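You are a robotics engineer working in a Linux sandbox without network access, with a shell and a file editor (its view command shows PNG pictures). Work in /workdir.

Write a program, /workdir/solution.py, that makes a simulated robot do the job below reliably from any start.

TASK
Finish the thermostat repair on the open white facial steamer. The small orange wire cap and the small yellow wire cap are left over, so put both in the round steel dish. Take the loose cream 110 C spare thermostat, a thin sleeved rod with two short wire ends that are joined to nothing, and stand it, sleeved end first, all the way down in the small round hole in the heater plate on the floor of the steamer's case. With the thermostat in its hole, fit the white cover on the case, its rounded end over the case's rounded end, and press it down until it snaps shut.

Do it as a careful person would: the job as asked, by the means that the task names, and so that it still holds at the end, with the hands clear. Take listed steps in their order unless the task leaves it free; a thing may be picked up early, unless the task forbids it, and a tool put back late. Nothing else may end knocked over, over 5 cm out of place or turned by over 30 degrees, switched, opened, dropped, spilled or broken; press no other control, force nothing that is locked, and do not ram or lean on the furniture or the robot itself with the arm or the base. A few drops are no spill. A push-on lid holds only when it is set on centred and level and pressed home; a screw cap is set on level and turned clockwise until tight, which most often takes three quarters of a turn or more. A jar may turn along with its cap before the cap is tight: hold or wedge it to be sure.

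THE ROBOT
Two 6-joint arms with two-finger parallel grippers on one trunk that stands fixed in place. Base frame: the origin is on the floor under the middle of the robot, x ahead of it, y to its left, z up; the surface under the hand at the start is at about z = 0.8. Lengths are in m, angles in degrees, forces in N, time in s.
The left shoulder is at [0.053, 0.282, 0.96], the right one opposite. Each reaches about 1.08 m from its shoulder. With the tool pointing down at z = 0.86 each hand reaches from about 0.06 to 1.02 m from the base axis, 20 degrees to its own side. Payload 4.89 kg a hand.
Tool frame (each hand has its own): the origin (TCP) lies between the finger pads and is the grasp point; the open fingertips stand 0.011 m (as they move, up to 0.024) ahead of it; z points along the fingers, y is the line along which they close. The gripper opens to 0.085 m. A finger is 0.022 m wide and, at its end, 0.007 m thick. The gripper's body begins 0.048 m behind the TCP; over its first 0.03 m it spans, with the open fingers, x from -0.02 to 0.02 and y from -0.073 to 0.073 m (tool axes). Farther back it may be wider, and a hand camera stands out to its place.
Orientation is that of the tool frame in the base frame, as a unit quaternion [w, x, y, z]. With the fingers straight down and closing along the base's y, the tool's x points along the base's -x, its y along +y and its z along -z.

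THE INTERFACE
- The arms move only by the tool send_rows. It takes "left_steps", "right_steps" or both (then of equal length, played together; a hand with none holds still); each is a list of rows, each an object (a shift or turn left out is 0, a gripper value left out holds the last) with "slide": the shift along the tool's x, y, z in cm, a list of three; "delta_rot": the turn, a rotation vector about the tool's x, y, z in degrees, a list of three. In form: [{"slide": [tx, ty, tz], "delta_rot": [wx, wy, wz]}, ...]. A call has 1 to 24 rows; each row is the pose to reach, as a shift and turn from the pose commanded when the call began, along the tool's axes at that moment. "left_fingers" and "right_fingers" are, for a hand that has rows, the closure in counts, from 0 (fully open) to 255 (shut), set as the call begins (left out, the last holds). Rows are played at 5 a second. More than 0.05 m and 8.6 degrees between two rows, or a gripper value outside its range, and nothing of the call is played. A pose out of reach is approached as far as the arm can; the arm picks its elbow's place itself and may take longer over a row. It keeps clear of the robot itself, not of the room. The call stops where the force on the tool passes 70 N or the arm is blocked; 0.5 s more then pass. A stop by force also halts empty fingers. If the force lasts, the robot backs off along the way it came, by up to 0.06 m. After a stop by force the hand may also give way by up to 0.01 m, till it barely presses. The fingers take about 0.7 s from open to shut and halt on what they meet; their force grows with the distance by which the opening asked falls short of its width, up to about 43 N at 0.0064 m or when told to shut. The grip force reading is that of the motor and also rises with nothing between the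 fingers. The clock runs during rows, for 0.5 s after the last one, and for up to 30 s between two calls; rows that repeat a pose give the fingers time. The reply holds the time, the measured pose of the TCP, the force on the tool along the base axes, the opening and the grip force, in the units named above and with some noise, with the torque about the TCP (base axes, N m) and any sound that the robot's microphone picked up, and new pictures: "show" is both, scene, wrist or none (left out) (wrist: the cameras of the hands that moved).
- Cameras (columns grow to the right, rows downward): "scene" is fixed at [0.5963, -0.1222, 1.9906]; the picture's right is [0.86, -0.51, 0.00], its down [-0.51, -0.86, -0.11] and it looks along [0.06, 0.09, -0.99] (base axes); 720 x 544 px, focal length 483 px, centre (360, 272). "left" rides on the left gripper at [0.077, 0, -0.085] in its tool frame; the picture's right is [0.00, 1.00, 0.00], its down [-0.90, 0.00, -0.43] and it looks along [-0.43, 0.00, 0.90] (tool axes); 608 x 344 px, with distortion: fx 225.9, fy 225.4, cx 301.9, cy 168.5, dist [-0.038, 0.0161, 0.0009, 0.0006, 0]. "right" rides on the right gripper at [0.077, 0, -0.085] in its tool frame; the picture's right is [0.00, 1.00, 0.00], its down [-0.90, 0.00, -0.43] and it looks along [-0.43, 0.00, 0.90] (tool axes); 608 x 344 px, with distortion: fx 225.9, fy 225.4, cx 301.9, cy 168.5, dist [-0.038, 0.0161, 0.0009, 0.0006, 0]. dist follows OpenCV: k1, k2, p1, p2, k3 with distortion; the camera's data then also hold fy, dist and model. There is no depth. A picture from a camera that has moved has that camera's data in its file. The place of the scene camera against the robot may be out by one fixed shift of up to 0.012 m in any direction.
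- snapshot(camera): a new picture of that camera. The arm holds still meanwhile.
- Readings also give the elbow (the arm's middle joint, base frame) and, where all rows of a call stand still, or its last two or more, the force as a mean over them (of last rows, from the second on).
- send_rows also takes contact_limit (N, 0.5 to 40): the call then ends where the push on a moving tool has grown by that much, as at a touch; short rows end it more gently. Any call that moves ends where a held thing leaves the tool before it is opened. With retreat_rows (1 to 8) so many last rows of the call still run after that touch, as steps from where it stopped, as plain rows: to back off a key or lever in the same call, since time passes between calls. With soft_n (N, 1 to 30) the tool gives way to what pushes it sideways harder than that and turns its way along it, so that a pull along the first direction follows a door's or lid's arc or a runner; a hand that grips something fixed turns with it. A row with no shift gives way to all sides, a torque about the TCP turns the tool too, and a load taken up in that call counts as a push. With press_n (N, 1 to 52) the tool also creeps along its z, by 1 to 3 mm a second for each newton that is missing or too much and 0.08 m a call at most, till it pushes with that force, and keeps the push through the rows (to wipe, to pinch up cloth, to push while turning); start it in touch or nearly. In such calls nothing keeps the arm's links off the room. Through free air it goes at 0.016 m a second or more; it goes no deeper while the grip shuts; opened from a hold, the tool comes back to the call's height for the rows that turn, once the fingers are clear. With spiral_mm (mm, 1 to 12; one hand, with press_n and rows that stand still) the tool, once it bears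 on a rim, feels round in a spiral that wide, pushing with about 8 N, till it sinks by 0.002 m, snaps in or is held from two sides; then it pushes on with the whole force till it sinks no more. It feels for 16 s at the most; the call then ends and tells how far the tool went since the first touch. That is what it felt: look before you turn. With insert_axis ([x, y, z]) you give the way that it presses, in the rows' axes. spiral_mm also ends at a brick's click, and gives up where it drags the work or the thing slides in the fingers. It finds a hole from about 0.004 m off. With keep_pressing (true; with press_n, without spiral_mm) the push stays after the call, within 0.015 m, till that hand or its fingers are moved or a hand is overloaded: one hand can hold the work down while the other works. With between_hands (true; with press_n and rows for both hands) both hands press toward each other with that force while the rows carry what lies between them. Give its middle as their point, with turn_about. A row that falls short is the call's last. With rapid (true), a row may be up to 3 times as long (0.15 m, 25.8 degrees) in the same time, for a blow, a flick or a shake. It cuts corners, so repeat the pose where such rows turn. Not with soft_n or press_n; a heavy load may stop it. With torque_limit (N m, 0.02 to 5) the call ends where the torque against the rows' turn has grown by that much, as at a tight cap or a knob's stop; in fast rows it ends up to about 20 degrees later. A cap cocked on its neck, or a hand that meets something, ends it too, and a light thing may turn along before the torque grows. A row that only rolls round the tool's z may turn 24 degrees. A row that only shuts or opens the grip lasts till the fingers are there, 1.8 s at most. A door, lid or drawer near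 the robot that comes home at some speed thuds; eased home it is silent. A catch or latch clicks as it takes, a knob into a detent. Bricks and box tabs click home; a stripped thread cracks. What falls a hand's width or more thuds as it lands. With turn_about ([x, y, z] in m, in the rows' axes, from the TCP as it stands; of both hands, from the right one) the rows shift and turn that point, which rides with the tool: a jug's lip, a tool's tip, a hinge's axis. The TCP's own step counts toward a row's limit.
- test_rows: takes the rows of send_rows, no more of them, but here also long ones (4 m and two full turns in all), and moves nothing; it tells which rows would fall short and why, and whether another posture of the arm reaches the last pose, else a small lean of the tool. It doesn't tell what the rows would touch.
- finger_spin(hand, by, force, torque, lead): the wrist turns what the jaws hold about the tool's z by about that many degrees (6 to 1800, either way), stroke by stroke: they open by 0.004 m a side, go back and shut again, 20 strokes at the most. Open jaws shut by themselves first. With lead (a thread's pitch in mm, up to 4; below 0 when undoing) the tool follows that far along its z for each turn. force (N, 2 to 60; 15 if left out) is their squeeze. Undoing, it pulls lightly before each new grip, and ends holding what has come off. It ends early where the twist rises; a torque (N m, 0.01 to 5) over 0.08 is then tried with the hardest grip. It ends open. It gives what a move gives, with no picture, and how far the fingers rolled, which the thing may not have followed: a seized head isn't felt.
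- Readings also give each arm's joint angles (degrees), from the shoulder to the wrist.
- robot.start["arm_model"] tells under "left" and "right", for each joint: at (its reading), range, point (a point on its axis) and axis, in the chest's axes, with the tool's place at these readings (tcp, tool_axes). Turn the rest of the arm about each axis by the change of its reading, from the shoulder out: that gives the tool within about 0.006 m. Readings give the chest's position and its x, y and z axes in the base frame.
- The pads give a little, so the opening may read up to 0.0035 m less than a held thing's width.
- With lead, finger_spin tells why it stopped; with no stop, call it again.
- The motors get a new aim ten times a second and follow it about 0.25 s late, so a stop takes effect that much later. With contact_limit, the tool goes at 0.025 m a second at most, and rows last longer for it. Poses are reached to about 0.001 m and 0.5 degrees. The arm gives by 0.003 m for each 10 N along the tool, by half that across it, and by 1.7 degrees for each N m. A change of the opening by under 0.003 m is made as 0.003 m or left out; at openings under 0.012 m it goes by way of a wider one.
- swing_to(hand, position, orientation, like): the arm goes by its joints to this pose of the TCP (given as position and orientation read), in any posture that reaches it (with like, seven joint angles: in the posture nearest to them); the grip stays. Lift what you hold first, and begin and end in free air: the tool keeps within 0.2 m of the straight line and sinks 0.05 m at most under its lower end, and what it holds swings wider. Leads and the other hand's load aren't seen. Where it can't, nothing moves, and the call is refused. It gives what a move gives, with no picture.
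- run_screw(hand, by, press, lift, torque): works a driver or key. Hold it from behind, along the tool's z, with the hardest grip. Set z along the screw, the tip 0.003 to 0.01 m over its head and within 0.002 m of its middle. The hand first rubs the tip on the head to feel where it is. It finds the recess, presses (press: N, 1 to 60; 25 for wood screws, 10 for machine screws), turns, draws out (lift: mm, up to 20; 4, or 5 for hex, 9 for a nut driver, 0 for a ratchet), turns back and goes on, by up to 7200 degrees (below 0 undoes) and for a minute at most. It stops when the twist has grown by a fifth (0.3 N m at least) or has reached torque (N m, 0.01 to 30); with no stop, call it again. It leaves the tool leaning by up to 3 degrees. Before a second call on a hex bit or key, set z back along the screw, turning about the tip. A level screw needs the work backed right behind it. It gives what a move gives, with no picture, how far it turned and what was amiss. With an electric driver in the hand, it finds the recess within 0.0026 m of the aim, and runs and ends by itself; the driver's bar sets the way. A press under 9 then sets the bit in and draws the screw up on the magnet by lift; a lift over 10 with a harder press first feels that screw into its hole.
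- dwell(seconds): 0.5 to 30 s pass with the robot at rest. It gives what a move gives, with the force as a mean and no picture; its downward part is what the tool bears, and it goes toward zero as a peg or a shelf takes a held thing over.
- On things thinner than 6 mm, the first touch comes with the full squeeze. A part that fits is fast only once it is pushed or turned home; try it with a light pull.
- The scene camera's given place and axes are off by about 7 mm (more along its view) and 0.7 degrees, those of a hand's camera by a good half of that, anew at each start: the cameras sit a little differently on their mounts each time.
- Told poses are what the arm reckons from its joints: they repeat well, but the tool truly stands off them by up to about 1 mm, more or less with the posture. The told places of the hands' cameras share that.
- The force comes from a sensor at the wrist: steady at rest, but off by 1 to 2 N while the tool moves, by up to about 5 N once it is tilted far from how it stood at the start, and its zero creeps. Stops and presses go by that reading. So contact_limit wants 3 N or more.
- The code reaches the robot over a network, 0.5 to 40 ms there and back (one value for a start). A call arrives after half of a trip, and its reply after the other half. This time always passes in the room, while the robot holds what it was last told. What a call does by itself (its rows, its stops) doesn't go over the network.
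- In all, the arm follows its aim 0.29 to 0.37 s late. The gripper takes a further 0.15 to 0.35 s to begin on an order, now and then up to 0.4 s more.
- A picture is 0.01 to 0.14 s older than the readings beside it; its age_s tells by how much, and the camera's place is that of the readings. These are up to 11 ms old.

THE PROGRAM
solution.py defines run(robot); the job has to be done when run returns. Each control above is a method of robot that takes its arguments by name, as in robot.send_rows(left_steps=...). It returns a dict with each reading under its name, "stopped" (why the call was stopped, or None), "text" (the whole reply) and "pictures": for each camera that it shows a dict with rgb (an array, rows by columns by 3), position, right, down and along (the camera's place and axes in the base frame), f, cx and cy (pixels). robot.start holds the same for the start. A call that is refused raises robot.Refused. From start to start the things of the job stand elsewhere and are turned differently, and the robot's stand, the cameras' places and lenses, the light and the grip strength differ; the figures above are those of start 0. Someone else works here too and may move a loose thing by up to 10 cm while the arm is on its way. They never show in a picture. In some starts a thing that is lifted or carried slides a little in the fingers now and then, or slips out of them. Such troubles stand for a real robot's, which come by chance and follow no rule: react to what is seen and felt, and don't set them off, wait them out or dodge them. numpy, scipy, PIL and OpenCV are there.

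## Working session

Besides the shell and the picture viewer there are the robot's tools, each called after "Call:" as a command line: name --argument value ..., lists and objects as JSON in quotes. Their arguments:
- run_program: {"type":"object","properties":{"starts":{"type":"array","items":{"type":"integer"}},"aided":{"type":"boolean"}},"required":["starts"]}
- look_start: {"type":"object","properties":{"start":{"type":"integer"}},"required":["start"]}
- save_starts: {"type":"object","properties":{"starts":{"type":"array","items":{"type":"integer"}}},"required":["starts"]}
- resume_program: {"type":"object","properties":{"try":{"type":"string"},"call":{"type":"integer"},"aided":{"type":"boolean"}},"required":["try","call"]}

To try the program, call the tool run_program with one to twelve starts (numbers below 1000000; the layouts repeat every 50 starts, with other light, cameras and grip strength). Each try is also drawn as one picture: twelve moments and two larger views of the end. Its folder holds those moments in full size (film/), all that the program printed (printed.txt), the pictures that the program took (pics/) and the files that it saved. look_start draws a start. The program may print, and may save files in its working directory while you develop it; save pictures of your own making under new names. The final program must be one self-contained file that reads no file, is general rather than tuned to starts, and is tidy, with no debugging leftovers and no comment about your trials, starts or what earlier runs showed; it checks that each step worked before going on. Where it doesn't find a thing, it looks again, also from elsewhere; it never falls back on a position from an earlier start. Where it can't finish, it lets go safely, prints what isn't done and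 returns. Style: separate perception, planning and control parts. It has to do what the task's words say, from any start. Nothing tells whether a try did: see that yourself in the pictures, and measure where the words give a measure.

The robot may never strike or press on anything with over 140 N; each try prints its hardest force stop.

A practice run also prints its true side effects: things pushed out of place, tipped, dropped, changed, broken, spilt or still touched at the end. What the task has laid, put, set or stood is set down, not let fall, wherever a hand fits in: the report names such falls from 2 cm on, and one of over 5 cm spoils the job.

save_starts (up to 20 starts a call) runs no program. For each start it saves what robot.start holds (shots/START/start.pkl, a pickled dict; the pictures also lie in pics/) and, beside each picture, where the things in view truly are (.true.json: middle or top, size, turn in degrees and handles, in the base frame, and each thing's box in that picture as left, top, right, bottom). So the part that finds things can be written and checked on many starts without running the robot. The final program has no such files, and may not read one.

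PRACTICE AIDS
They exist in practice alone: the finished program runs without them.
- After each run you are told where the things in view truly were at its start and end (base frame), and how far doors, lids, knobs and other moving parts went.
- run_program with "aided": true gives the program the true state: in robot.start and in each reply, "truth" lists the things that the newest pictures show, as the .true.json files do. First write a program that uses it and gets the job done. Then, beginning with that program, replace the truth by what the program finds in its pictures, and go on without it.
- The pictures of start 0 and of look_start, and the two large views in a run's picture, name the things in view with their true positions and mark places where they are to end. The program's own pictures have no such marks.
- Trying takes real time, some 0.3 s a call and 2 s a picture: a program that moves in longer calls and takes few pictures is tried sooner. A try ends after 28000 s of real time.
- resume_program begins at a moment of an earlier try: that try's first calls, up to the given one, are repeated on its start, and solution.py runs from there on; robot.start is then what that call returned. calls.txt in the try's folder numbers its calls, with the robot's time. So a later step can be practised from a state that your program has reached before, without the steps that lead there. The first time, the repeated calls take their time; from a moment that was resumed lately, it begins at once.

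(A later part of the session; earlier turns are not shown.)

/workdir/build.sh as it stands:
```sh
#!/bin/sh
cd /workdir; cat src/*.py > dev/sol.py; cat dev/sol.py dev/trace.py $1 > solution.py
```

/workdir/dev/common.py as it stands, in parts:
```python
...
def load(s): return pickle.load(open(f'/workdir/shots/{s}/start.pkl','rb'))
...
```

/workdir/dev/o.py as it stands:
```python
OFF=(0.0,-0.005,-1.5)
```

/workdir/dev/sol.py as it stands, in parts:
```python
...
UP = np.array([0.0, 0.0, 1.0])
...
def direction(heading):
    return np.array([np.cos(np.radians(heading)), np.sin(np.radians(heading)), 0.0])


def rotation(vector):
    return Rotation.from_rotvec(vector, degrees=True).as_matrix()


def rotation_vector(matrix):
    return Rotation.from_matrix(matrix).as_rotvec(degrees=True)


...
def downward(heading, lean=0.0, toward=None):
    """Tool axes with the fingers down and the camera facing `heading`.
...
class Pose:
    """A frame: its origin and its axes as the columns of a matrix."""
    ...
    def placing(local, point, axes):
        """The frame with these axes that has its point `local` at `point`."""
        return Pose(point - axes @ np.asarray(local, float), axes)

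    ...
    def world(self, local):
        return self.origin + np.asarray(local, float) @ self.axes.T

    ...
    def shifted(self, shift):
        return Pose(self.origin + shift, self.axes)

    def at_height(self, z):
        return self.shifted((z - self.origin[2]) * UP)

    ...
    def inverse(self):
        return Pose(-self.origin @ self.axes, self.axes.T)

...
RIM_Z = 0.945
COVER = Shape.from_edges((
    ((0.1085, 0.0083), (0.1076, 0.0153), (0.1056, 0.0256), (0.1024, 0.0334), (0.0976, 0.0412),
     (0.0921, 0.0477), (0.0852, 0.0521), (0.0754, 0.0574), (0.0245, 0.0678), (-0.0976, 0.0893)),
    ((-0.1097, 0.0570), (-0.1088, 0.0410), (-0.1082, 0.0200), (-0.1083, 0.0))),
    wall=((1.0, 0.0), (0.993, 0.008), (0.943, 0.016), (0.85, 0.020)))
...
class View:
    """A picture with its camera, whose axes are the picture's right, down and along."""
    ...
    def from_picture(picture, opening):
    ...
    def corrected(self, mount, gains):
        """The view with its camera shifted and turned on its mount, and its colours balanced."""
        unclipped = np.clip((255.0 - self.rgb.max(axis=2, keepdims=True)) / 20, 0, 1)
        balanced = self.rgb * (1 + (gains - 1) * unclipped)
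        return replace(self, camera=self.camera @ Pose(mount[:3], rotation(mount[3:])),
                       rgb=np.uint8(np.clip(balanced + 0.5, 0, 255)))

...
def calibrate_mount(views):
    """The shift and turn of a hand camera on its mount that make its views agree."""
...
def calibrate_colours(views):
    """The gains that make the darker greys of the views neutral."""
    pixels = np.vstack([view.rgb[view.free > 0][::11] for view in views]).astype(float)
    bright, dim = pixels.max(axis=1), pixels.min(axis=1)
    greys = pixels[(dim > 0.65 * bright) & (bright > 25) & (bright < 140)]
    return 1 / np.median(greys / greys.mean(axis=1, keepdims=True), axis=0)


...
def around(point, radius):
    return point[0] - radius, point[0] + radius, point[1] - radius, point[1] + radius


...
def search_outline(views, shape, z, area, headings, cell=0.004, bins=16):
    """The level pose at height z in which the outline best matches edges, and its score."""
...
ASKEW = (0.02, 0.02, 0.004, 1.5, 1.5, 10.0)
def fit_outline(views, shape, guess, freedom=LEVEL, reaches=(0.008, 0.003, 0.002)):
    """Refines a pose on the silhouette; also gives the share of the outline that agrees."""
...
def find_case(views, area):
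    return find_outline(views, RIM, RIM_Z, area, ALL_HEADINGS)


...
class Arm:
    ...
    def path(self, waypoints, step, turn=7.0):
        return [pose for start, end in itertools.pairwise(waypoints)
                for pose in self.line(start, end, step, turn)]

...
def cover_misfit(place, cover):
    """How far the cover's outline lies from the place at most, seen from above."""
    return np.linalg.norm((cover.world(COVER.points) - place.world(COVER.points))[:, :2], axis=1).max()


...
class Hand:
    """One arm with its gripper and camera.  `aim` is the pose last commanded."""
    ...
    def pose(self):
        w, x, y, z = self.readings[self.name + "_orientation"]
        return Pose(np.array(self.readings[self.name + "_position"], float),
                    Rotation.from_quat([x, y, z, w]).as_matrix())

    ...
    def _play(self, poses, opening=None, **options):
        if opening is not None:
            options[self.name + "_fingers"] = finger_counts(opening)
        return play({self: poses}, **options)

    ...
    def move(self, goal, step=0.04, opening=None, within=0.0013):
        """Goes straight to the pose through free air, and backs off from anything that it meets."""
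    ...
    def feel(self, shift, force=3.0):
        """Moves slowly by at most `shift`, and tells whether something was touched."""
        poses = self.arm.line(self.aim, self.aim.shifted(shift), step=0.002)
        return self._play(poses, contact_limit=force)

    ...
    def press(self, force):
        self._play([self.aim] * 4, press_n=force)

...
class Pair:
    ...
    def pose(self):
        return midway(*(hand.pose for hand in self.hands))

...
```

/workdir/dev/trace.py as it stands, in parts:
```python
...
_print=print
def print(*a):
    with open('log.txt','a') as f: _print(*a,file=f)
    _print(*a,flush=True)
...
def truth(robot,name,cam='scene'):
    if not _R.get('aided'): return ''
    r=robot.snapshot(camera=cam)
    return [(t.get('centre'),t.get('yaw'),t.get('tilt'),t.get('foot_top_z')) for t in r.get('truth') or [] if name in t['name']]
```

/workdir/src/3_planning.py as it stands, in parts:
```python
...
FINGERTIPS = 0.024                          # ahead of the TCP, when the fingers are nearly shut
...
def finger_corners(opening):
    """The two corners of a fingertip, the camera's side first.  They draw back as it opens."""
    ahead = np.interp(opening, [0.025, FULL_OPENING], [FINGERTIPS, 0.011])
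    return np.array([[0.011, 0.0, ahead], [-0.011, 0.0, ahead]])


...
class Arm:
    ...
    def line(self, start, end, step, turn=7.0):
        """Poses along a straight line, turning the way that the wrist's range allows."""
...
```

Call:
resume_program --try "047_start224" --call 234 --aided true

```text
start 224: the program ran to its end; ended at 445 s after 84 calls; force stops 0; side effects: none; picture: runs/061_start224/film.png
truly, at the start (base frame, m): wire cap middle [0.894, 0.316, 0.81], turned 96.0 degrees; steel parts dish middle [0.303, 0.131, 0.821], turned 118.0 degrees; wire cap middle [0.902, 0.277, 0.81], turned 79.0 degrees; spare thermostat middle [0.401, -0.15, 0.804], turned 90.0 degrees; facial steamer middle [0.645, -0.008, 0.875], turned -90.0 degrees; steam nozzle middle [0.645, -0.25, 0.87], turned to 0.0 degrees (shut 0.0, open 90.0); heat knob middle [0.545, -0.024, 0.889], turned to 35.0 degrees (shut -35.0, open 35.0); insulation offcut middle [0.55, -0.35, 0.802], turned 30.0 degrees; arm set screw middle [0.641, -0.042, 0.886], turned to 0.0 degrees (shut 0.0, open 540.0); insulating tape middle [0.65, 0.335, 0.814], turned 50.0 degrees; steamer power switch middle [0.542, 0.031, 0.884], turned to -25.0 degrees (shut -25.0, open 25.0); thermostat lead middle [0.614, -0.004, 0.861]; red wire splice middle [0.655, 0.002, 0.882], turned 106.0 degrees; insulating tape middle [0.705, 0.195, 0.814], turned -70.0 degrees; blue wire middle [0.661, 0.064, 0.871]; blackened fuse middle [0.62, 0.47, 0.803], turned -11.0 degrees
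truly, at the end (base frame, m): wire cap middle [0.311, 0.146, 0.819], turned 61.0 degrees; steel parts dish middle [0.303, 0.131, 0.821], turned 118.0 degrees; wire cap middle [0.295, 0.117, 0.819], turned 61.0 degrees; facial steamer middle [0.646, -0.008, 0.875], turned -90.0 degrees; steamer cover middle [0.646, -0.008, 0.953], turned -90.0 degrees; heat knob middle [0.546, -0.025, 0.889], turned to 35.0 degrees (shut -35.0, open 35.0); steamer power switch middle [0.543, 0.031, 0.884], turned to -25.0 degrees (shut -25.0, open 25.0); bit screwdriver middle [0.829, -0.03, 0.817], turned 104.0 degrees; foam mat middle [0.721, 0.147, 0.802], turned -86.0 degrees; steam nozzle middle [0.646, -0.25, 0.87], turned to 0.0 degrees (shut 0.0, open 90.0); insulating tape middle [0.705, 0.195, 0.814], turned -70.0 degrees; burnt thermostat middle [0.865, 0.214, 0.809], turned 107.0 degrees; pliers middle [0.559, -0.518, 0.808], turned -15.0 degrees; soldering station dial middle [0.915, -0.22, 0.839], turned to 0.0 degrees (shut 0.0, open 270.0); soldering iron middle [0.975, -0.214, 0.898], turned 0.0 degrees; soldering station cord middle [1.011, -0.032, 0.811]
truly, parts that move: steam nozzle turns from 0 (shut) to 90 (open) degrees: 0 at the start, 0 to 0 on the way, 0 at the end; heat knob turns from -35 (shut) to 35 (open) degrees: 35 at the start, 35 to 35 on the way, 35 at the end; arm set screw turns from 0 (shut) to 540 (open) degrees: 0 at the start, 0 to 0 on the way, 0 at the end; steamer power switch turns from -25 (shut) to 25 (open) degrees: -25 at the start, -25 to -25 on the way, -25 at the end; soldering station dial turns from 0 (shut) to 270 (open) degrees: 0 at the start, 0 to 0 on the way, 0 at the end; rear strap screw turns from 0 (shut) to 540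 (open) degrees: 0 at the start, 0 to 0 on the way, 0 at the end
[344 p1] staged [0.8159, -0.2036, 0.809] h92.01 [0.8154, -0.2048, 0.8127] h91.92 [-0.  -1.3 -0.1] [([0.815, -0.207, 0.819], -88.0, 1, [0.8, 0.837])]
[355 p1] bench [0.8115, -0.0854, 0.8202] h-87.87
[363 p1] bench [0.8204, -0.3389, 0.8148] h92.33
18 371.4 None span 0.2318 squeeze 18.2 [0.0861, 0.0855] 0.9 0.8
25 374.7 None span 0.2313 squeeze 24.4 [0.0861, 0.0855] 0.4 0.2
32 378.0 None span 0.2311 squeeze 32.2 [0.0865, 0.0855] 1.0 0.7
12.0 381.3 None span 0.2314 squeeze 11.8 [0.0865, 0.0855] 0.8 0.2
[381 p1] span 0.2314 [0.8164, -0.2121, 0.8182] h92.06
[383 p3] held [0.8156, -0.2017, 0.8318] h92.24 [0.0033, 0.0005, 0.0005] h0.26 [-0.   -0.86  0.26] [([0.816, -0.204, 0.838], -88.0, 1, [0.82, 0.856])]
[387 p3] carried 0.2314 13.4504 [0.0861, 0.0855] [-0.0002  0.0008 -0.0001] -0.2483 [([0.814, -0.173, 0.98], -88.0, 1, [0.962, 0.999])]
[393 p3] carried 0.2315 15.2536 [0.0861, 0.0855] [-0.0006 -0.0008 -0.0008] 0.2218 [([0.645, -0.01, 0.98], -90.0, 1, [0.962, 0.997])]
[394 p3] carried 0.2316 13.8979 [0.0861, 0.0855] [-0.0003 -0.0001 -0.0003] -0.1740 [([0.645, -0.009, 0.964], -91.0, 1, [0.947, 0.982])]
[396 p3] carried 0.2316 15.1482 [0.0861, 0.0855] [-0.      0.0002  0.0004] -0.0008 [([0.645, -0.009, 0.965], -90.0, 1, [0.947, 0.983])]
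[398 p3] laid 0.2322 [-0.      0.0008 -0.0078] [0.8, 1.0, -1.4] [-0.3, -0.4, 0.4] [([0.645, -0.008, 0.955], -90.0, 0, [0.938, 0.971])]
[406 p3] after [([0.645, -0.007, 0.953], -90.0, 0, [0.937, 0.969])]
[422 p4] seat [0.0005, 0.0, 0.0026] h-0.11 0.0007 [([0.645, -0.007, 0.953], -90.0, 0, [0.937, 0.969])]
[422 p5] seat [0.0004, -0.0001, 0.0025] h-0.11 0.0006 [([0.645, -0.007, 0.953], -90.0, 0, [0.937, 0.969])]
[430 p5] top 0.0004
[439 p5]    ! left None snap [0.6454, -0.0197, 0.9926] h180.00 0.0000
[445 p6] seat [-0.0, -0.0003, 0.0026] h-0.05 0.0004 [([0.646, -0.008, 0.953], -90.0, 0, [0.937, 0.969])]
True
```

```bash
cd /workdir
awk '$2>300' runs/050_start300/calls.txt | awk '{printf "%s:%s%s ", $1,$2,($4=="snapshot"?"S":($4=="test_rows"?"t":""))}'; echo; ls runs/050_start300/pics | grep png | tail -16 | tr '\n' ' '; ls runs/050_start300/film
```

```text
221:300.6 222:301.6 223:302.6 224:304.2 225:307.3 226:308.3 227:309.7 228:310.9 229:311.9 230:313.5 231:318.9 232:323.7 233:324.7 234:326.3 235:327.5 236:329.5 237:331.1 238:331.1t 239:332.7 240:334.7 241:335.9 242:336.9 243:336.9t 244:341.6 245:343.2 246:343.2S 247:343.2S 248:348.7 249:350.7 250:353.1 251:354.1 252:355.1 253:356.1 254:360.1 255:363.1 256:364.1 257:365.5 258:367.7 259:369.1 260:369.1S 261:369.1S 262:369.2t 263:369.2t 264:373.0 265:378.4 266:379.2 267:380.4 268:381.4 269:383.4 270:384.8 271:386.0 272:387.0 273:388.0 274:389.2 275:390.2 276:391.2 277:392.8 278:396.4 279:397.4 280:398.4 281:398.4t 282:399.8 283:403.4 284:403.4S 285:403.5t 286:405.1 287:406.3 288:407.3 289:408.3 290:409.3 291:413.5 292:414.9 293:416.3 294:417.7 295:419.1 296:420.5 297:421.9 298:423.3 299:424.7 300:426.1 301:427.1 302:428.3 303:428.3t 304:431.7 305:432.7 306:433.7 307:434.7 308:435.7 309:440.5 310:441.9 311:442.9 312:444.1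 313:445.0 314:446.2 315:448.2 316:449.2 317:450.2 318:451.6 319:455.2 320:455.2t 321:459.6 322:460.8 323:460.8S 324:460.8t 325:460.8S 326:460.9t 327:464.5 328:465.7 329:466.7 330:471.5 331:472.9 332:473.9 333:474.9 334:476.1 335:477.1 336:478.1 337:479.1 338:480.1 339:481.1 340:482.1 341:483.1 342:484.1 343:485.1 344:486.1 345:487.1 346:488.1 347:489.1 348:490.1 349:491.1 350:492.6 351:493.8 352:495.8 353:496.8 354:497.8 355:497.8t 356:499.4 357:502.8 358:502.8S 359:502.8t 360:503.9 361:505.1 362:506.1 363:507.1 364:508.1 365:512.2 366:513.6 367:515.0 368:516.4 369:517.8 370:518.8 371:519.8 372:519.8t 373:521.0 374:522.0 375:522.0S 376:523.3 377:527.5 
184_right.png 210_right.png 217_left.png 233_left.png 240_left.png 242_left.png 248_right.png 280_left.png 281_right.png 295_left.png 296_right.png 321_left.png 362_left.png 364_left.png 399_left.png 417_left.png 00_0s.png
01_28s.png
02_55s.png
03_86s.png
04_114s.png
05_151s.png
06_179s.png
07_224s.png
08_282s.png
09_354s.png
10_440s.png
11_527s.png
```

```bash
cd /workdir && cat runs/050_start300/pics/321_left.json | head -c 600; echo; cat > dev/pics.py <<'E'
import sys,glob,json,cv2,numpy as np,os
exec(open('/workdir/dev/sol.py').read())
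def note(*a): pass
np.set_printoptions(precision=4,suppress=True,linewidth=200)
def raw(run,n,opening=0.085):
    f=f'/workdir/runs/{run}/pics/{n}'; d=json.load(open(f+'.json')); d['rgb']=cv2.imread(f+'.png')[...,::-1]
    return View.from_picture(d,opening)
def names(run,hand): return sorted((os.path.basename(f)[:-4] for f in glob.glob(f'/workdir/runs/{run}/pics/*_{hand}.png') if not os.path.basename(f).startswith('000')),key=lambda s:int(s.split('_')[0]))
def calib(run,hand):
    vs=[raw(run,n) for n in names(run,hand)[:14]]; return calibrate_mount(vs),calibrate_colours(vs)
E
python3 - <<'E'
exec(open('/workdir/dev/pics.py').read())
run='050_start300'; m,g=calib(run,'left'); print(m)
V=lambda n: raw(run,n).corrected(m,g)
case=find_case([V('242_left')],around([0.645,-0.007],0.1)); print(case.origin,case.heading)
ims=[]
for n in ('321_left','362_left','364_left','399_left','417_left'):
    v=V(n); guess,_=search_outline([v],COVER,RIM_Z+0.005+COVER.wall[-1,1]/3,around(case.origin,0.05),case.heading+np.arange(-30,31,3))
    p,s=fit_outline([v],COVER,guess.at_height(RIM_Z+0.005),ASKEW,(0.012,0.006,0.003,0.002)); r=case.inverse()@p
    print(n,r.origin,rotation_vector(r.axes),s,cover_misfit(case,p))
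    im=cv2.resize(v.rgb[:230,120:420,::-1],None,fx=1.7,fy=1.7,interpolation=cv2.INTER_CUBIC); ims.append(im)
cv2.imwrite('/workdir/view/a.png',np.hstack([ims[0],ims[1],ims[3]]))
E
```

```text
{"position": [0.5986, -0.0091, 1.1588], "right": [0.0016, 0.9999, 0.0141], "down": [0.9022, -0.0075, 0.4313], "along": [0.4315, 0.0121, -0.9021], "f": 225.9, "cx": 301.9, "cy": 168.5, "fy": 225.4, "dist": [-0.038, 0.0161, 0.0009, 0.0006, 0], "model": "radial", "age_s": 0.014}
[0.0025 0.0007 0.0042 0.1538 0.3959 0.7135]
[ 0.645  -0.0067  0.945 ] 89.96773937760327
321_left [0.0007 0.0005 0.0011] [-0.2012 -0.0392 -0.2134] 0.9609375 0.0013441413444997524
362_left [-0.0039 -0.0032  0.0034] [-2.2503 -0.0944 -2.097 ] 0.9624060150375939 0.008673002457307672
364_left [-0.0038 -0.0033  0.0032] [-2.2812 -0.0313 -2.0805] 0.9624060150375939 0.008626797894162397
399_left [ 0.     -0.0001  0.001 ] [-0.0946 -0.005   0.1798] 0.9705882352941176 0.0005080501911510457
417_left [-0.0006 -0.0003  0.0006] [-0.0251  0.1066  0.2044] 0.9779411764705882 0.0010715723253813677
```

View /workdir/view/a.png

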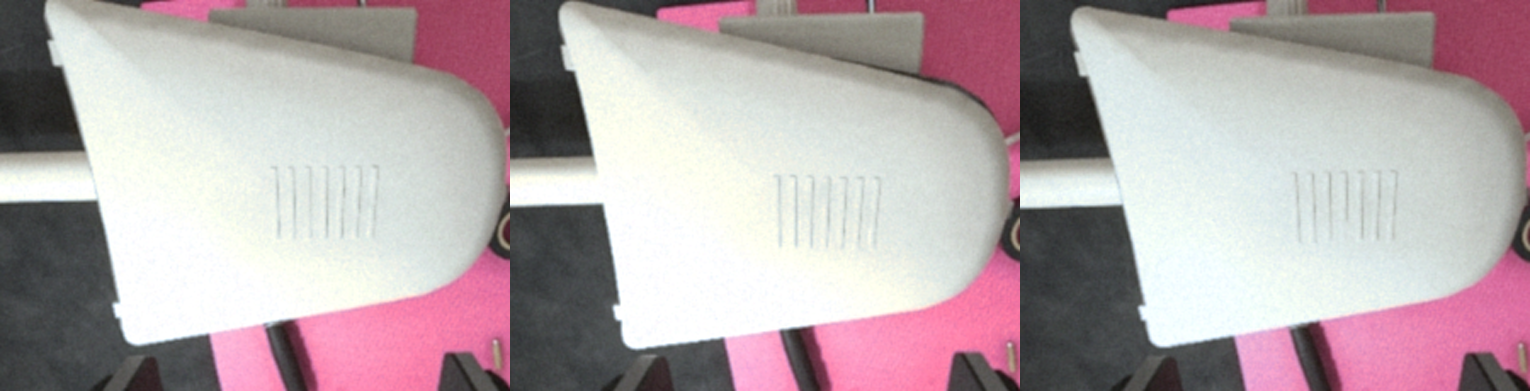

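```bash
cd /workdir && python3 - <<'E'
import glob,re,numpy as np
rows=[]
for d in sorted(glob.glob('runs/04[127]_*')+glob.glob('runs/059*')+glob.glob('runs/061*')):
    try: L=open(d+'/log.txt').read().splitlines()
    except: continue
    k=[i for i,l in enumerate(L) if ' snap ' in l and '!' in l]
    if not k: continue
    def seat(l):
        m=re.search(r'seat \[([-\d.e]+), ([-\d.e]+), ([-\d.e]+)\] h([-\d.]+)',l); return m and np.array(list(map(float,m.groups())))
    b=[seat(l) for l in L[:k[0]] if seat(l) is not None]; a=[seat(l) for l in L[k[0]:] if seat(l) is not None]
    if a and b:
        e=b[-1]-a[0]; rows.append((np.hypot(*e[:2])*1e3,d[5:],(e[:2]*1e3).round(1),e[3].round(2),(a[0][:2]*1e3).round(1),a[0][3],sum(' top ' in l for l in L)))
for r in sorted(rows,key=lambda r:-r[0]): print('%.2f'%r[0],*r[1:])
E
cat > dev/pr.py <<'E'

def run(robot):
    rd=dict(robot.start); hand=Hand(robot,'left',rd)
    def show(tag): _print(tag, rd['clock'], hand.pose.origin, rd['left_ft_force'], rd['stopped'], hand.heard_snap)
    show('start'); _print(truth(robot,'cover'), truth(robot,'facial'))
    hand.press(16); show('press')
    for f in (16,28):
      for d in ([0,-0.001,0],[0,-0.001,0],[0,-0.001,0],[0,-0.001,0],[0,0.004,0]):
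        if not hand.heard_snap: hand._play([hand.aim.shifted(d)]*3, press_n=f); show((f,d))
    _print(truth(robot,'cover'), truth(robot,'facial'))
E
./build.sh dev/pr.py
```

```text
1.80 047_start227 [1.7 0.6] -0.43 [-0.1  0.1] 0.14 1
1.56 047_start217 [1.2 1. ] -0.36 [ 0.3 -0.2] -0.03 1
1.14 047_start219 [1.1 0.3] -0.67 [-0.1  0.1] -0.02 1
1.06 047_start224 [ 0.7 -0.8] -0.09 [-0.1  0.2] -0.0 1
0.76 047_start218 [0.3 0.7] -0.01 [0.2 0.4] 0.04 1
0.61 047_start228 [ 0.6 -0.1] 0.04 [-0.2 -0.6] -0.23 1
0.51 047_start237 [0.5 0.1] 0.28 [0.4 0.6] -0.3 1
0.50 059_start224 [0.4 0.3] -0.05 [ 0.  -0.2] -0.01 1
0.45 047_start220 [0.4 0.2] -0.02 [0.  0.8] 0.07 1
0.45 061_start224 [0.4 0.2] -0.06 [-0.  -0.3] -0.05 1
0.42 047_start222 [0.3 0.3] -0.07 [0.4 0.3] -0.11 1
0.41 047_start223 [0.4 0.1] 0.0 [ 0.4 -0.2] -0.09 1
0.41 047_start221 [ 0.4 -0.1] 0.03 [0.2 0.6] -0.17 1
0.40 047_start225 [0.  0.4] 0.04 [0.7 0.2] 0.14 1
```

Call:
resume_program --try "050_start300" --call 291 --aided true

```text
start 300: the program ran to its end; ended at 427 s after 15 calls; force stops 0; side effects: steamer/cap is still touched; picture: runs/062_start300/film.png
truly, at the start (base frame, m): wire cap middle [0.894, 0.316, 0.81], turned 96.0 degrees; steel parts dish middle [0.394, 0.026, 0.821], turned -82.0 degrees; wire cap middle [0.902, 0.277, 0.81], turned 79.0 degrees; spare thermostat middle [0.401, -0.15, 0.804], turned 90.0 degrees; heater hole top [0.673, 0.01, 0.819], turned -90.0 degrees; facial steamer middle [0.645, -0.008, 0.875], turned -90.0 degrees; steam nozzle middle [0.645, -0.25, 0.87], turned to 0.0 degrees (shut 0.0, open 90.0); white switch lead middle [0.605, 0.063, 0.9]; white lamp lead middle [0.619, 0.076, 0.881]; steamer power switch middle [0.542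, 0.031, 0.884], turned to -25.0 degrees (shut -25.0, open 25.0); red wire middle [0.646, 0.04, 0.884]; arm set screw middle [0.641, -0.042, 0.886], turned to 0.0 degrees (shut 0.0, open 540.0); heat knob middle [0.545, -0.024, 0.889], turned to 35.0 degrees (shut -35.0, open 35.0); blue wire middle [0.661, 0.064, 0.871]; brown wire middle [0.619, 0.055, 0.851]; insulation offcut middle [0.55, -0.35, 0.802], turned 30.0 degrees
truly, at the end (base frame, m): wire cap middle [0.403, 0.04, 0.819], turned 56.0 degrees; steel parts dish middle [0.394, 0.026, 0.821], turned -82.0 degrees; wire cap middle [0.385, 0.012, 0.819], turned 55.0 degrees; spare thermostat middle [0.674, 0.009, 0.85], turned -169.0 degrees; facial steamer middle [0.646, -0.009, 0.875], turned -90.0 degrees; steamer cover middle [0.651, -0.01, 0.956], turned -91.0 degrees; red wire splice middle [0.659, 0.001, 0.882], turned 109.0 degrees; red wire middle [0.648, 0.039, 0.884]; thermostat lead middle [0.619, -0.007, 0.861]; heat knob middle [0.546, -0.025, 0.889], turned to 35.0 degrees (shut -35.0, open 35.0); steamer power switch middle [0.543, 0.03, 0.884], turned to -25.0 degrees (shut -25.0, open 25.0); steam nozzle middle [0.646, -0.251, 0.869], turned to 0.0 degrees (shut 0.0, open 90.0); foam mat middle [0.721, 0.146, 0.802], turned -86.0 degrees; bit screwdriver middle [0.829, -0.031, 0.817], turned 104.0 degrees; insulating tape middle [0.705, 0.194, 0.814], turned -70.0 degrees; burnt thermostat middle [0.865, 0.213, 0.809], turned 107.0 degrees
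truly, parts that move: steam nozzle turns from 0 (shut) to 90 (open) degrees: 0 at the start, 0 to 0 on the way, 0 at the end; steamer power switch turns from -25 (shut) to 25 (open) degrees: -25 at the start, -25 to -25 on the way, -25 at the end; arm set screw turns from 0 (shut) to 540 (open) degrees: 0 at the start, 0 to 0 on the way, 0 at the end; heat knob turns from -35 (shut) to 35 (open) degrees: 35 at the start, 35 to 35 on the way, 35 at the end; fuse test button slides from 0 (shut) to 2 (open) mm: -0 at the start, -0 to -0 on the way, -0 at the end; breaker test button slides from 0 (shut) to 2 (open) mm: -0 at the start, -0 to -0 on the way, -0 at the end; outlet breaker turns from -25 (shut) to 25 (open) degrees: 25 at the start, 25 to 25 on the way, 25 at the end; work lamp switch turns from -25 (shut) to 25 (open) degrees: 25 at the start, 25 to 25 on the way, 25 at the end
start 413.5 [ 0.646  -0.0187  0.9964] [0.9, 3.7, 7.8] stopped in row 18 (left hand): the force on the tool changed by as much as was asked; the commanded pose now lies on the row's line, as far along as the tool got False
[([0.651, -0.009, 0.956], -91.0, 2, [0.937, 0.976])] [([0.645, -0.008, 0.875], -90.0, 0, [0.805, 0.945])]
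press 414.9 [ 0.6445 -0.0198  0.9958] [-3.6, -0.4, 16.5] None False
(16, [0, -0.001, 0]) 416.1 [ 0.6446 -0.0199  0.9958] [-3.3, 2.1, 16.8] None False
(16, [0, -0.001, 0]) 417.3 [ 0.6448 -0.0202  0.9958] [-3.4, 4.8, 16.8] None False
(16, [0, -0.001, 0]) 418.5 [ 0.6449 -0.0206  0.9958] [-3.5, 7.0, 16.8] None False
(16, [0, -0.001, 0]) 419.7 [ 0.6454 -0.0221  0.9962] [-1.7, 6.2, 14.9] None False
(16, [0, 0.004, 0]) 420.9 [ 0.6452 -0.0215  0.9959] [0.1, -3.7, 15.8] None False
(28, [0, -0.001, 0]) 422.1 [ 0.6451 -0.0215  0.9957] [-1.8, 0.1, 27.5] None False
(28, [0, -0.001, 0]) 423.3 [ 0.6451 -0.0217  0.9957] [-1.7, 2.7, 27.7] None False
(28, [0, -0.001, 0]) 424.5 [ 0.6452 -0.0219  0.9957] [-1.9, 5.2, 27.9] None False
(28, [0, -0.001, 0]) 425.7 [ 0.6453 -0.0221  0.9956] [-2.0, 5.4, 27.6] None False
(28, [0, 0.004, 0]) 426.9 [ 0.6453 -0.0217  0.9956] [-1.5, -4.4, 27.2] None False
[([0.651, -0.01, 0.956], -91.0, 2, [0.937, 0.976])] [([0.646, -0.009, 0.875], -90.0, 0, [0.805, 0.945])]
```

```bash
cd /workdir && cat > dev/pr.py <<'E'

def run(robot):
    rd=dict(robot.start); hand=Hand(robot,'left',rd)
    def show(tag): _print(tag, rd['clock'], hand.pose.origin, hand.opening, rd['left_ft_force'], str(rd['stopped'])[:20], rd.get('heard'), truth(robot,'cover'),truth(robot,'cover','left'))
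    show('start')
    for k in range(4):
        hand.move(hand.aim.shifted(-0.006*UP)); show('down')
    for k in range(5):
        t=hand.feel(-0.002*UP); show('feel')
        if t: break
E
./build.sh dev/pr.py
```

```text
(no output)
```

Call:
resume_program --try "050_start300" --call 290 --aided true

```text
start 300: the program ran to its end; ended at 417 s after 23 calls; force stops 0; side effects: steamer/cap is still touched; picture: runs/063_start300/film.png
truly, at the start (base frame, m): wire cap middle [0.894, 0.316, 0.81], turned 96.0 degrees; steel parts dish middle [0.394, 0.026, 0.821], turned -82.0 degrees; wire cap middle [0.902, 0.277, 0.81], turned 79.0 degrees; spare thermostat middle [0.401, -0.15, 0.804], turned 90.0 degrees; heater hole top [0.673, 0.01, 0.819], turned -90.0 degrees; facial steamer middle [0.645, -0.008, 0.875], turned -90.0 degrees; steam nozzle middle [0.645, -0.25, 0.87], turned to 0.0 degrees (shut 0.0, open 90.0); white switch lead middle [0.605, 0.063, 0.9]; white lamp lead middle [0.619, 0.076, 0.881]; steamer power switch middle [0.542, 0.031, 0.884], turned to -25.0 degrees (shut -25.0, open 25.0); red wire middle [0.646, 0.04, 0.884]; arm set screw middle [0.641, -0.042, 0.886], turned to 0.0 degrees (shut 0.0, open 540.0); heat knob middle [0.545, -0.024, 0.889], turned to 35.0 degrees (shut -35.0, open 35.0); blue wire middle [0.661, 0.064, 0.871]; brown wire middle [0.619, 0.055, 0.851]; insulation offcut middle [0.55, -0.35, 0.802], turned 30.0 degrees
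truly, at the end (base frame, m): wire cap middle [0.403, 0.04, 0.819], turned 56.0 degrees; steel parts dish middle [0.394, 0.026, 0.821], turned -82.0 degrees; wire cap middle [0.385, 0.012, 0.819], turned 55.0 degrees; facial steamer middle [0.645, -0.008, 0.875], turned -90.0 degrees; steamer cover middle [0.645, -0.007, 0.953], turned -90.0 degrees; heat knob middle [0.545, -0.024, 0.889], turned to 35.0 degrees (shut -35.0, open 35.0); steamer power switch middle [0.542, 0.031, 0.884], turned to -25.0 degrees (shut -25.0, open 25.0); steam nozzle middle [0.645, -0.25, 0.87], turned to 0.0 degrees (shut 0.0, open 90.0); foam mat middle [0.721, 0.147, 0.802], turned -86.0 degrees; bit screwdriver middle [0.829, -0.03, 0.817], turned 104.0 degrees; burnt thermostat middle [0.865, 0.214, 0.809], turned 107.0 degrees; soldering station dial middle [0.915, -0.22, 0.839], turned to 0.0 degrees (shut 0.0, open 270.0); pliers middle [0.559, -0.518, 0.808], turned -15.0 degrees; insulating tape middle [0.65, 0.335, 0.814], turned 50.0 degrees; soldering iron middle [0.975, -0.214, 0.898], turned 0.0 degrees; soldering station cord middle [1.011, -0.032, 0.811]
truly, parts that move: steam nozzle turns from 0 (shut) to 90 (open) degrees: 0 at the start, 0 to 0 on the way, 0 at the end; steamer power switch turns from -25 (shut) to 25 (open) degrees: -25 at the start, -25 to -25 on the way, -25 at the end; arm set screw turns from 0 (shut) to 540 (open) degrees: 0 at the start, 0 to 0 on the way, 0 at the end; heat knob turns from -35 (shut) to 35 (open) degrees: 35 at the start, 35 to 35 on the way, 35 at the end; fuse test button slides from 0 (shut) to 2 (open) mm: -0 at the start, -0 to -0 on the way, -0 at the end; breaker test button slides from 0 (shut) to 2 (open) mm: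 -0 at the start, -0 to -0 on the way, -0 at the end; outlet breaker turns from -25 (shut) to 25 (open) degrees: 25 at the start, 25 to 25 on the way, 25 at the end; work lamp switch turns from -25 (shut) to 25 (open) degrees: 25 at the start, 25 to 25 on the way, 25 at the end
start 409.3 [ 0.6448 -0.0199  1.0223] 0.0 [-0.4, 0.3, -0.1] None None [([0.645, -0.007, 0.953], -90.0, 0, [0.937, 0.969])] [([0.645, -0.007, 0.953], -90.0, 0, [0.937, 0.969])]
down 410.4 [ 0.6449 -0.0198  1.0167] 0.0 [-0.7, 0.5, -0.1] None None [([0.645, -0.007, 0.953], -90.0, 0, [0.937, 0.969])] [([0.645, -0.007, 0.953], -90.0, 0, [0.937, 0.969])]
down 411.4 [ 0.6449 -0.0199  1.0106] 0.0 [-0.7, 0.5, -0.2] None None [([0.645, -0.007, 0.953], -90.0, 0, [0.937, 0.969])] [([0.645, -0.007, 0.953], -90.0, 0, [0.937, 0.969])]
down 412.4 [ 0.6448 -0.0199  1.0043] 0.0 [-0.7, 0.4, 0.0] None None [([0.645, -0.007, 0.953], -90.0, 0, [0.937, 0.969])] [([0.645, -0.007, 0.953], -90.0, 0, [0.937, 0.969])]
down 413.4 [ 0.645  -0.02    0.9982] 0.0 [-0.7, 0.4, 0.0] None None [([0.645, -0.007, 0.953], -90.0, 0, [0.937, 0.969])] [([0.645, -0.007, 0.953], -90.0, 0, [0.937, 0.969])]
feel 414.4 [ 0.645  -0.0201  0.9964] 0.0 [-0.8, 0.5, 0.1] None None [([0.645, -0.007, 0.953], -90.0, 0, [0.937, 0.969])] [([0.645, -0.007, 0.953], -90.0, 0, [0.937, 0.969])]
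feel 415.4 [ 0.6451 -0.0198  0.9945] 0.0 [-0.7, 0.6, 0.1] None None [([0.645, -0.007, 0.953], -90.0, 0, [0.937, 0.969])] [([0.645, -0.007, 0.953], -90.0, 0, [0.937, 0.969])]
feel 416.8 [ 0.6449 -0.02    0.9928] 0.0 [-0.6, 0.3, 0.6] stopped in row 2 (le None [([0.645, -0.007, 0.953], -90.0, 0, [0.937, 0.969])] [([0.645, -0.007, 0.953], -90.0, 0, [0.937, 0.969])]
```

```bash
cd /workdir
cat > dev/touch.py <<'E'

QUIET=('   off',)
def run(robot):
    rd=dict(robot.start); hand=Hand(robot,'left',rd); rng=np.random.default_rng(SEED)
    out=[]
    for k in range(N):
        axes=rotation(LEAN[1]*direction(90))@downward(180,LEAN[0],90)
        tip=np.array([0.645,-0.020,0.9687+0.007])+rng.uniform(-1,1,3)*[0.0015,0.0015,0.001]
        hand.move(Pose.placing([0,0,FINGERTIPS],tip,axes),within=0.003)
        hand.feel(-0.012*UP); z=hand.pose.world([0,0,FINGERTIPS])[2]; f=rd['left_ft_force']
        hand.press(10); f2=rd['left_ft_force']
        out.append(round(f[2]))
        if k<2 or hand.heard_snap or rd['stopped'] or abs(z-z0)>0.0012 or np.hypot(*f[:2])>2.5: _print(k,round(z,4),f,f2,rd['stopped'],hand.heard_snap,truth(robot,'cover'))
        if k==0: z0=z
        if hand.heard_snap or abs(z-z0)>0.002: break
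        hand.aim=hand.pose; hand._play([hand.aim.shifted(0.01*UP)]); hand.aim=hand.pose
    _print(k,out)
E
echo "SEED=1; N=80; LEAN=(0,0)" > dev/o.py; ./build.sh "dev/touch.py dev/o.py"
```

```text
(no output)
```

Call:
resume_program --try "050_start300" --call 290 --aided true

```text
start 300: the program ran to its end; ended at 429 s after 15 calls; force stops 0; side effects: steamer/cap is still touched; picture: runs/064_start300/film.png
truly, at the start (base frame, m): wire cap middle [0.894, 0.316, 0.81], turned 96.0 degrees; steel parts dish middle [0.394, 0.026, 0.821], turned -82.0 degrees; wire cap middle [0.902, 0.277, 0.81], turned 79.0 degrees; spare thermostat middle [0.401, -0.15, 0.804], turned 90.0 degrees; heater hole top [0.673, 0.01, 0.819], turned -90.0 degrees; facial steamer middle [0.645, -0.008, 0.875], turned -90.0 degrees; steam nozzle middle [0.645, -0.25, 0.87], turned to 0.0 degrees (shut 0.0, open 90.0); white switch lead middle [0.605, 0.063, 0.9]; white lamp lead middle [0.619, 0.076, 0.881]; steamer power switch middle [0.542, 0.031, 0.884], turned to -25.0 degrees (shut -25.0, open 25.0); red wire middle [0.646, 0.04, 0.884]; arm set screw middle [0.641, -0.042, 0.886], turned to 0.0 degrees (shut 0.0, open 540.0); heat knob middle [0.545, -0.024, 0.889], turned to 35.0 degrees (shut -35.0, open 35.0); blue wire middle [0.661, 0.064, 0.871]; brown wire middle [0.619, 0.055, 0.851]; insulation offcut middle [0.55, -0.35, 0.802], turned 30.0 degrees
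truly, at the end (base frame, m): wire cap middle [0.403, 0.04, 0.819], turned 56.0 degrees; steel parts dish middle [0.394, 0.026, 0.821], turned -82.0 degrees; wire cap middle [0.385, 0.012, 0.819], turned 55.0 degrees; facial steamer middle [0.645, -0.008, 0.875], turned -90.0 degrees; steamer cover middle [0.645, -0.008, 0.953], turned -90.0 degrees; heat knob middle [0.546, -0.025, 0.889], turned to 35.0 degrees (shut -35.0, open 35.0); steamer power switch middle [0.542, 0.031, 0.884], turned to -25.0 degrees (shut -25.0, open 25.0); steam nozzle middle [0.646, -0.25, 0.87], turned to 0.0 degrees (shut 0.0, open 90.0); foam mat middle [0.721, 0.147, 0.802], turned -86.0 degrees; bit screwdriver middle [0.829, -0.03, 0.817], turned 104.0 degrees; insulating tape middle [0.705, 0.195, 0.814], turned -70.0 degrees; burnt thermostat middle [0.865, 0.214, 0.809], turned 107.0 degrees; soldering station dial middle [0.915, -0.22, 0.839], turned to 0.0 degrees (shut 0.0, open 270.0); pliers middle [0.559, -0.518, 0.808], turned -15.0 degrees; insulation offcut middle [0.55, -0.35, 0.802], turned 30.0 degrees; insulating tape middle [0.65, 0.335, 0.814], turned 50.0 degrees
truly, parts that move: steam nozzle turns from 0 (shut) to 90 (open) degrees: 0 at the start, 0 to 0 on the way, 0 at the end; steamer power switch turns from -25 (shut) to 25 (open) degrees: -25 at the start, -25 to -25 on the way, -25 at the end; arm set screw turns from 0 (shut) to 540 (open) degrees: 0 at the start, 0 to 0 on the way, 0 at the end; heat knob turns from -35 (shut) to 35 (open) degrees: 35 at the start, 35 to 35 on the way, 35 at the end; soldering station dial turns from 0 (shut) to 270 (open) degrees: 0 at the start, 0 to 0 on the way, 0 at the end
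0 0.9686 [-0.5, 0.4, 0.2] [-1.5, 1.1, 9.4] None False [([0.645, -0.007, 0.953], -90.0, 0, [0.937, 0.969])]
1 0.9697 [-0.5, -0.6, -1.0] [-1.9, 1.2, 10.1] None False [([0.646, -0.007, 0.953], -90.0, 0, [0.937, 0.969])]
[428 p-1]    ! left stopped in row 6 (left hand): the force on the tool changed by as much as was asked; the commanded pose now li snap [0.6454, -0.0202, 0.9931] h-0.34 0.0000
2 0.9691 [-0.2, -0.1, 1.5] [-1.5, 1.0, 10.1] None True [([0.645, -0.008, 0.953], -90.0, 0, [0.937, 0.969])]
2 [0, -1, 2]
```

```bash
cd /workdir && cat > dev/touch.py <<'E'

QUIET=('   off',)
def run(robot):
    rd=dict(robot.start); hand=Hand(robot,'left',rd); rng=np.random.default_rng(SEED)
    out=[]; x,y,_=hand.pose.origin; z0=None
    for k in range(N):
        axes=downward(0,*LEAN)
        low=finger_corners(0)[np.argmin((finger_corners(0)@axes.T)[:,2])]
        tip=np.array([x,y,0.9687+0.005])+rng.uniform(-1,1,3)*[0.0015,0.0015,0.001]
        hand.move(Pose.placing(low if LEAN[0] else [0,0,FINGERTIPS],tip,axes),within=0.003)
        hand._play(hand.arm.line(hand.aim,hand.aim.shifted(-0.010*UP),step=STEP),contact_limit=3.0)
        z=hand.pose.world(low)[2]; f=rd['left_ft_force']; z0=z0 or z
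        out.append((round((z-0.9687)*1e4),round(f[2])))
        if k<1 or hand.heard_snap or 'limit' in str(rd['stopped']) or abs(z-z0)>0.0015 or np.hypot(*f[:2])>2.5: _print(k,round(z,4),f,str(rd['stopped'])[:90],hand.heard_snap,truth(robot,'cover'))
        if hand.heard_snap or abs(z-z0)>0.0025: break
    _print(k,*['%d/%d'%o for o in out])
E
echo "SEED=1; N=80; LEAN=(0,0); STEP=0.002" > dev/o.py; ./build.sh "dev/touch.py dev/o.py"
```

```text
(no output)
```

Call:
resume_program --try "042_start154" --call 347 --aided true

```text
start 154: the program ran to its end; ended at 528 s after 11 calls; force stops 0; side effects: steamer/cap is still touched; picture: runs/065_start154/film.png
truly, at the start (base frame, m): wire cap middle [0.894, 0.416, 0.81], turned 96.0 degrees; steel parts dish middle [0.341, 0.13, 0.821], turned 152.0 degrees; wire cap middle [0.902, 0.377, 0.81], turned 79.0 degrees; spare thermostat middle [0.401, -0.05, 0.804], turned 90.0 degrees; heater hole top [0.673, 0.11, 0.819], turned -90.0 degrees; facial steamer middle [0.645, 0.092, 0.875], turned -90.0 degrees; steam nozzle middle [0.645, -0.15, 0.87], turned to 0.0 degrees (shut 0.0, open 90.0); insulation offcut middle [0.55, -0.25, 0.802], turned 30.0 degrees; insulation offcut middle [0.595, -0.295, 0.802], turned 110.0 degrees; arm set screw middle [0.641, 0.058, 0.886], turned to 0.0 degrees (shut 0.0, open 540.0); heat knob middle [0.546, 0.076, 0.889], turned to 35.0 degrees (shut -35.0, open 35.0); white switch lead middle [0.605, 0.163, 0.9]; insulating tape middle [0.65, 0.435, 0.814], turned 50.0 degrees; wired thermostat middle [0.596, 0.068, 0.844], turned 177.0 degrees; pliers middle [0.559, -0.418, 0.808], turned -15.0 degrees; white lamp lead middle [0.619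, 0.176, 0.881]
truly, at the end (base frame, m): wire cap middle [0.348, 0.145, 0.819], turned 63.0 degrees; steel parts dish middle [0.341, 0.13, 0.821], turned 152.0 degrees; wire cap middle [0.333, 0.114, 0.819], turned 63.0 degrees; spare thermostat middle [0.674, 0.109, 0.85], turned -169.0 degrees; facial steamer middle [0.645, 0.092, 0.875], turned -90.0 degrees; steamer cover middle [0.646, 0.093, 0.953], turned -90.0 degrees; red wire splice middle [0.655, 0.101, 0.882], turned 106.0 degrees; red wire middle [0.646, 0.14, 0.884]; thermostat lead middle [0.614, 0.096, 0.861]; heat knob middle [0.546, 0.076, 0.889], turned to 35.0 degrees (shut -35.0, open 35.0); steamer power switch middle [0.542, 0.131, 0.884], turned to -25.0 degrees (shut -25.0, open 25.0); steam nozzle middle [0.646, -0.15, 0.87], turned to 0.0 degrees (shut 0.0, open 90.0); foam mat middle [0.721, 0.247, 0.802], turned -86.0 degrees; bit screwdriver middle [0.829, 0.07, 0.817], turned 104.0 degrees; insulating tape middle [0.705, 0.295, 0.814], turned -70.0 degrees; burnt thermostat middle [0.865, 0.314, 0.809], turned 107.0 degrees
truly, parts that move: steam nozzle turns from 0 (shut) to 90 (open) degrees: 0 at the start, 0 to 0 on the way, 0 at the end; arm set screw turns from 0 (shut) to 540 (open) degrees: 0 at the start, 0 to 0 on the way, 0 at the end; heat knob turns from -35 (shut) to 35 (open) degrees: 35 at the start, 35 to 35 on the way, 35 at the end; steamer power switch turns from -25 (shut) to 25 (open) degrees: -25 at the start, -25 to -25 on the way, -25 at the end; work lamp switch turns from -25 (shut) to 25 (open) degrees: 25 at the start, 25 to 25 on the way, 25 at the end; outlet breaker turns from -25 (shut) to 25 (open) degrees: 25 at the start, 25 to 25 on the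 way, 25 at the end; soldering station dial turns from 0 (shut) to 270 (open) degrees: 0 at the start, 0 to 0 on the way, 0 at the end
0 0.969 [0.0, -0.7, -1.4] stopped in row 6 (left hand): the force on the tool changed by as much as was asked; the c False [([0.647, 0.093, 0.953], -90.0, 0, [0.937, 0.969])]
1 0.9686 [-4.2, -2.0, 7.8] stopped in row 5 (left hand): the force on the tool changed by as much as was asked; the c False [([0.645, 0.093, 0.953], -90.0, 0, [0.937, 0.969])]
[528 p-1]    ! left stopped in row 5 (left hand): the force on the tool changed by as much as was asked; the commanded pose now li snap [0.6425, 0.0794, 1.0] h-179.76 0.0000
3 0.9759 [-1.5, -0.8, -2.0] stopped in row 5 (left hand): the force on the tool changed by as much as was asked; the c True [([0.646, 0.093, 0.953], -90.0, 0, [0.937, 0.969])]
3 3/-1 -1/8 0/0 72/-2
```

```bash
cd /workdir && cat dev/touch.py && cat dev/o.py && cat build.sh final.sh && wc -l src/*.py && ls runs | tail -20
```

```text
QUIET=('   off',)
def run(robot):
    rd=dict(robot.start); hand=Hand(robot,'left',rd); rng=np.random.default_rng(SEED)
    out=[]; x,y,_=hand.pose.origin; z0=None
    for k in range(N):
        axes=downward(0,*LEAN)
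        low=finger_corners(0)[np.argmin((finger_corners(0)@axes.T)[:,2])]
        tip=np.array([x,y,0.9687+0.005])+rng.uniform(-1,1,3)*[0.0015,0.0015,0.001]
        hand.move(Pose.placing(low if LEAN[0] else [0,0,FINGERTIPS],tip,axes),within=0.003)
        hand._play(hand.arm.line(hand.aim,hand.aim.shifted(-0.010*UP),step=STEP),contact_limit=3.0)
        z=hand.pose.world(low)[2]; f=rd['left_ft_force']; z0=z0 or z
        out.append((round((z-0.9687)*1e4),round(f[2])))
        if k<1 or hand.heard_snap or 'limit' in str(rd['stopped']) or abs(z-z0)>0.0015 or np.hypot(*f[:2])>2.5: _print(k,round(z,4),f,str(rd['stopped'])[:90],hand.heard_snap,truth(robot,'cover'))
        if hand.heard_snap or abs(z-z0)>0.0025: break
    _print(k,*['%d/%d'%o for o in out])
SEED=1; N=80; LEAN=(0,0); STEP=0.002
#!/bin/sh
cd /workdir; cat src/*.py > dev/sol.py; cat dev/sol.py dev/trace.py $1 > solution.py
#!/bin/sh
cd /workdir; cat src/*.py | grep -v '^ *note(' | sed -e :a -e '/^\n*$/{$d;N;ba' -e '}' > solution.py
  118 src/0_head.py
   84 src/1_shapes.py
  120 src/2a_camera.py
  108 src/2b_outline.py
  139 src/2c_small.py
   77 src/2d_things.py
  302 src/3_planning.py
  258 src/4_control.py
  397 src/5_job.py
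 1603 total
050_start329
050_start330
050_start331
050_start337
050_start348
051_start337
052_start337
053_start348
054_start348
055_start348
056_start337
057_start348
058_start224
059_start224
060_start224
061_start224
062_start300
063_start300
064_start300
065_start154
```

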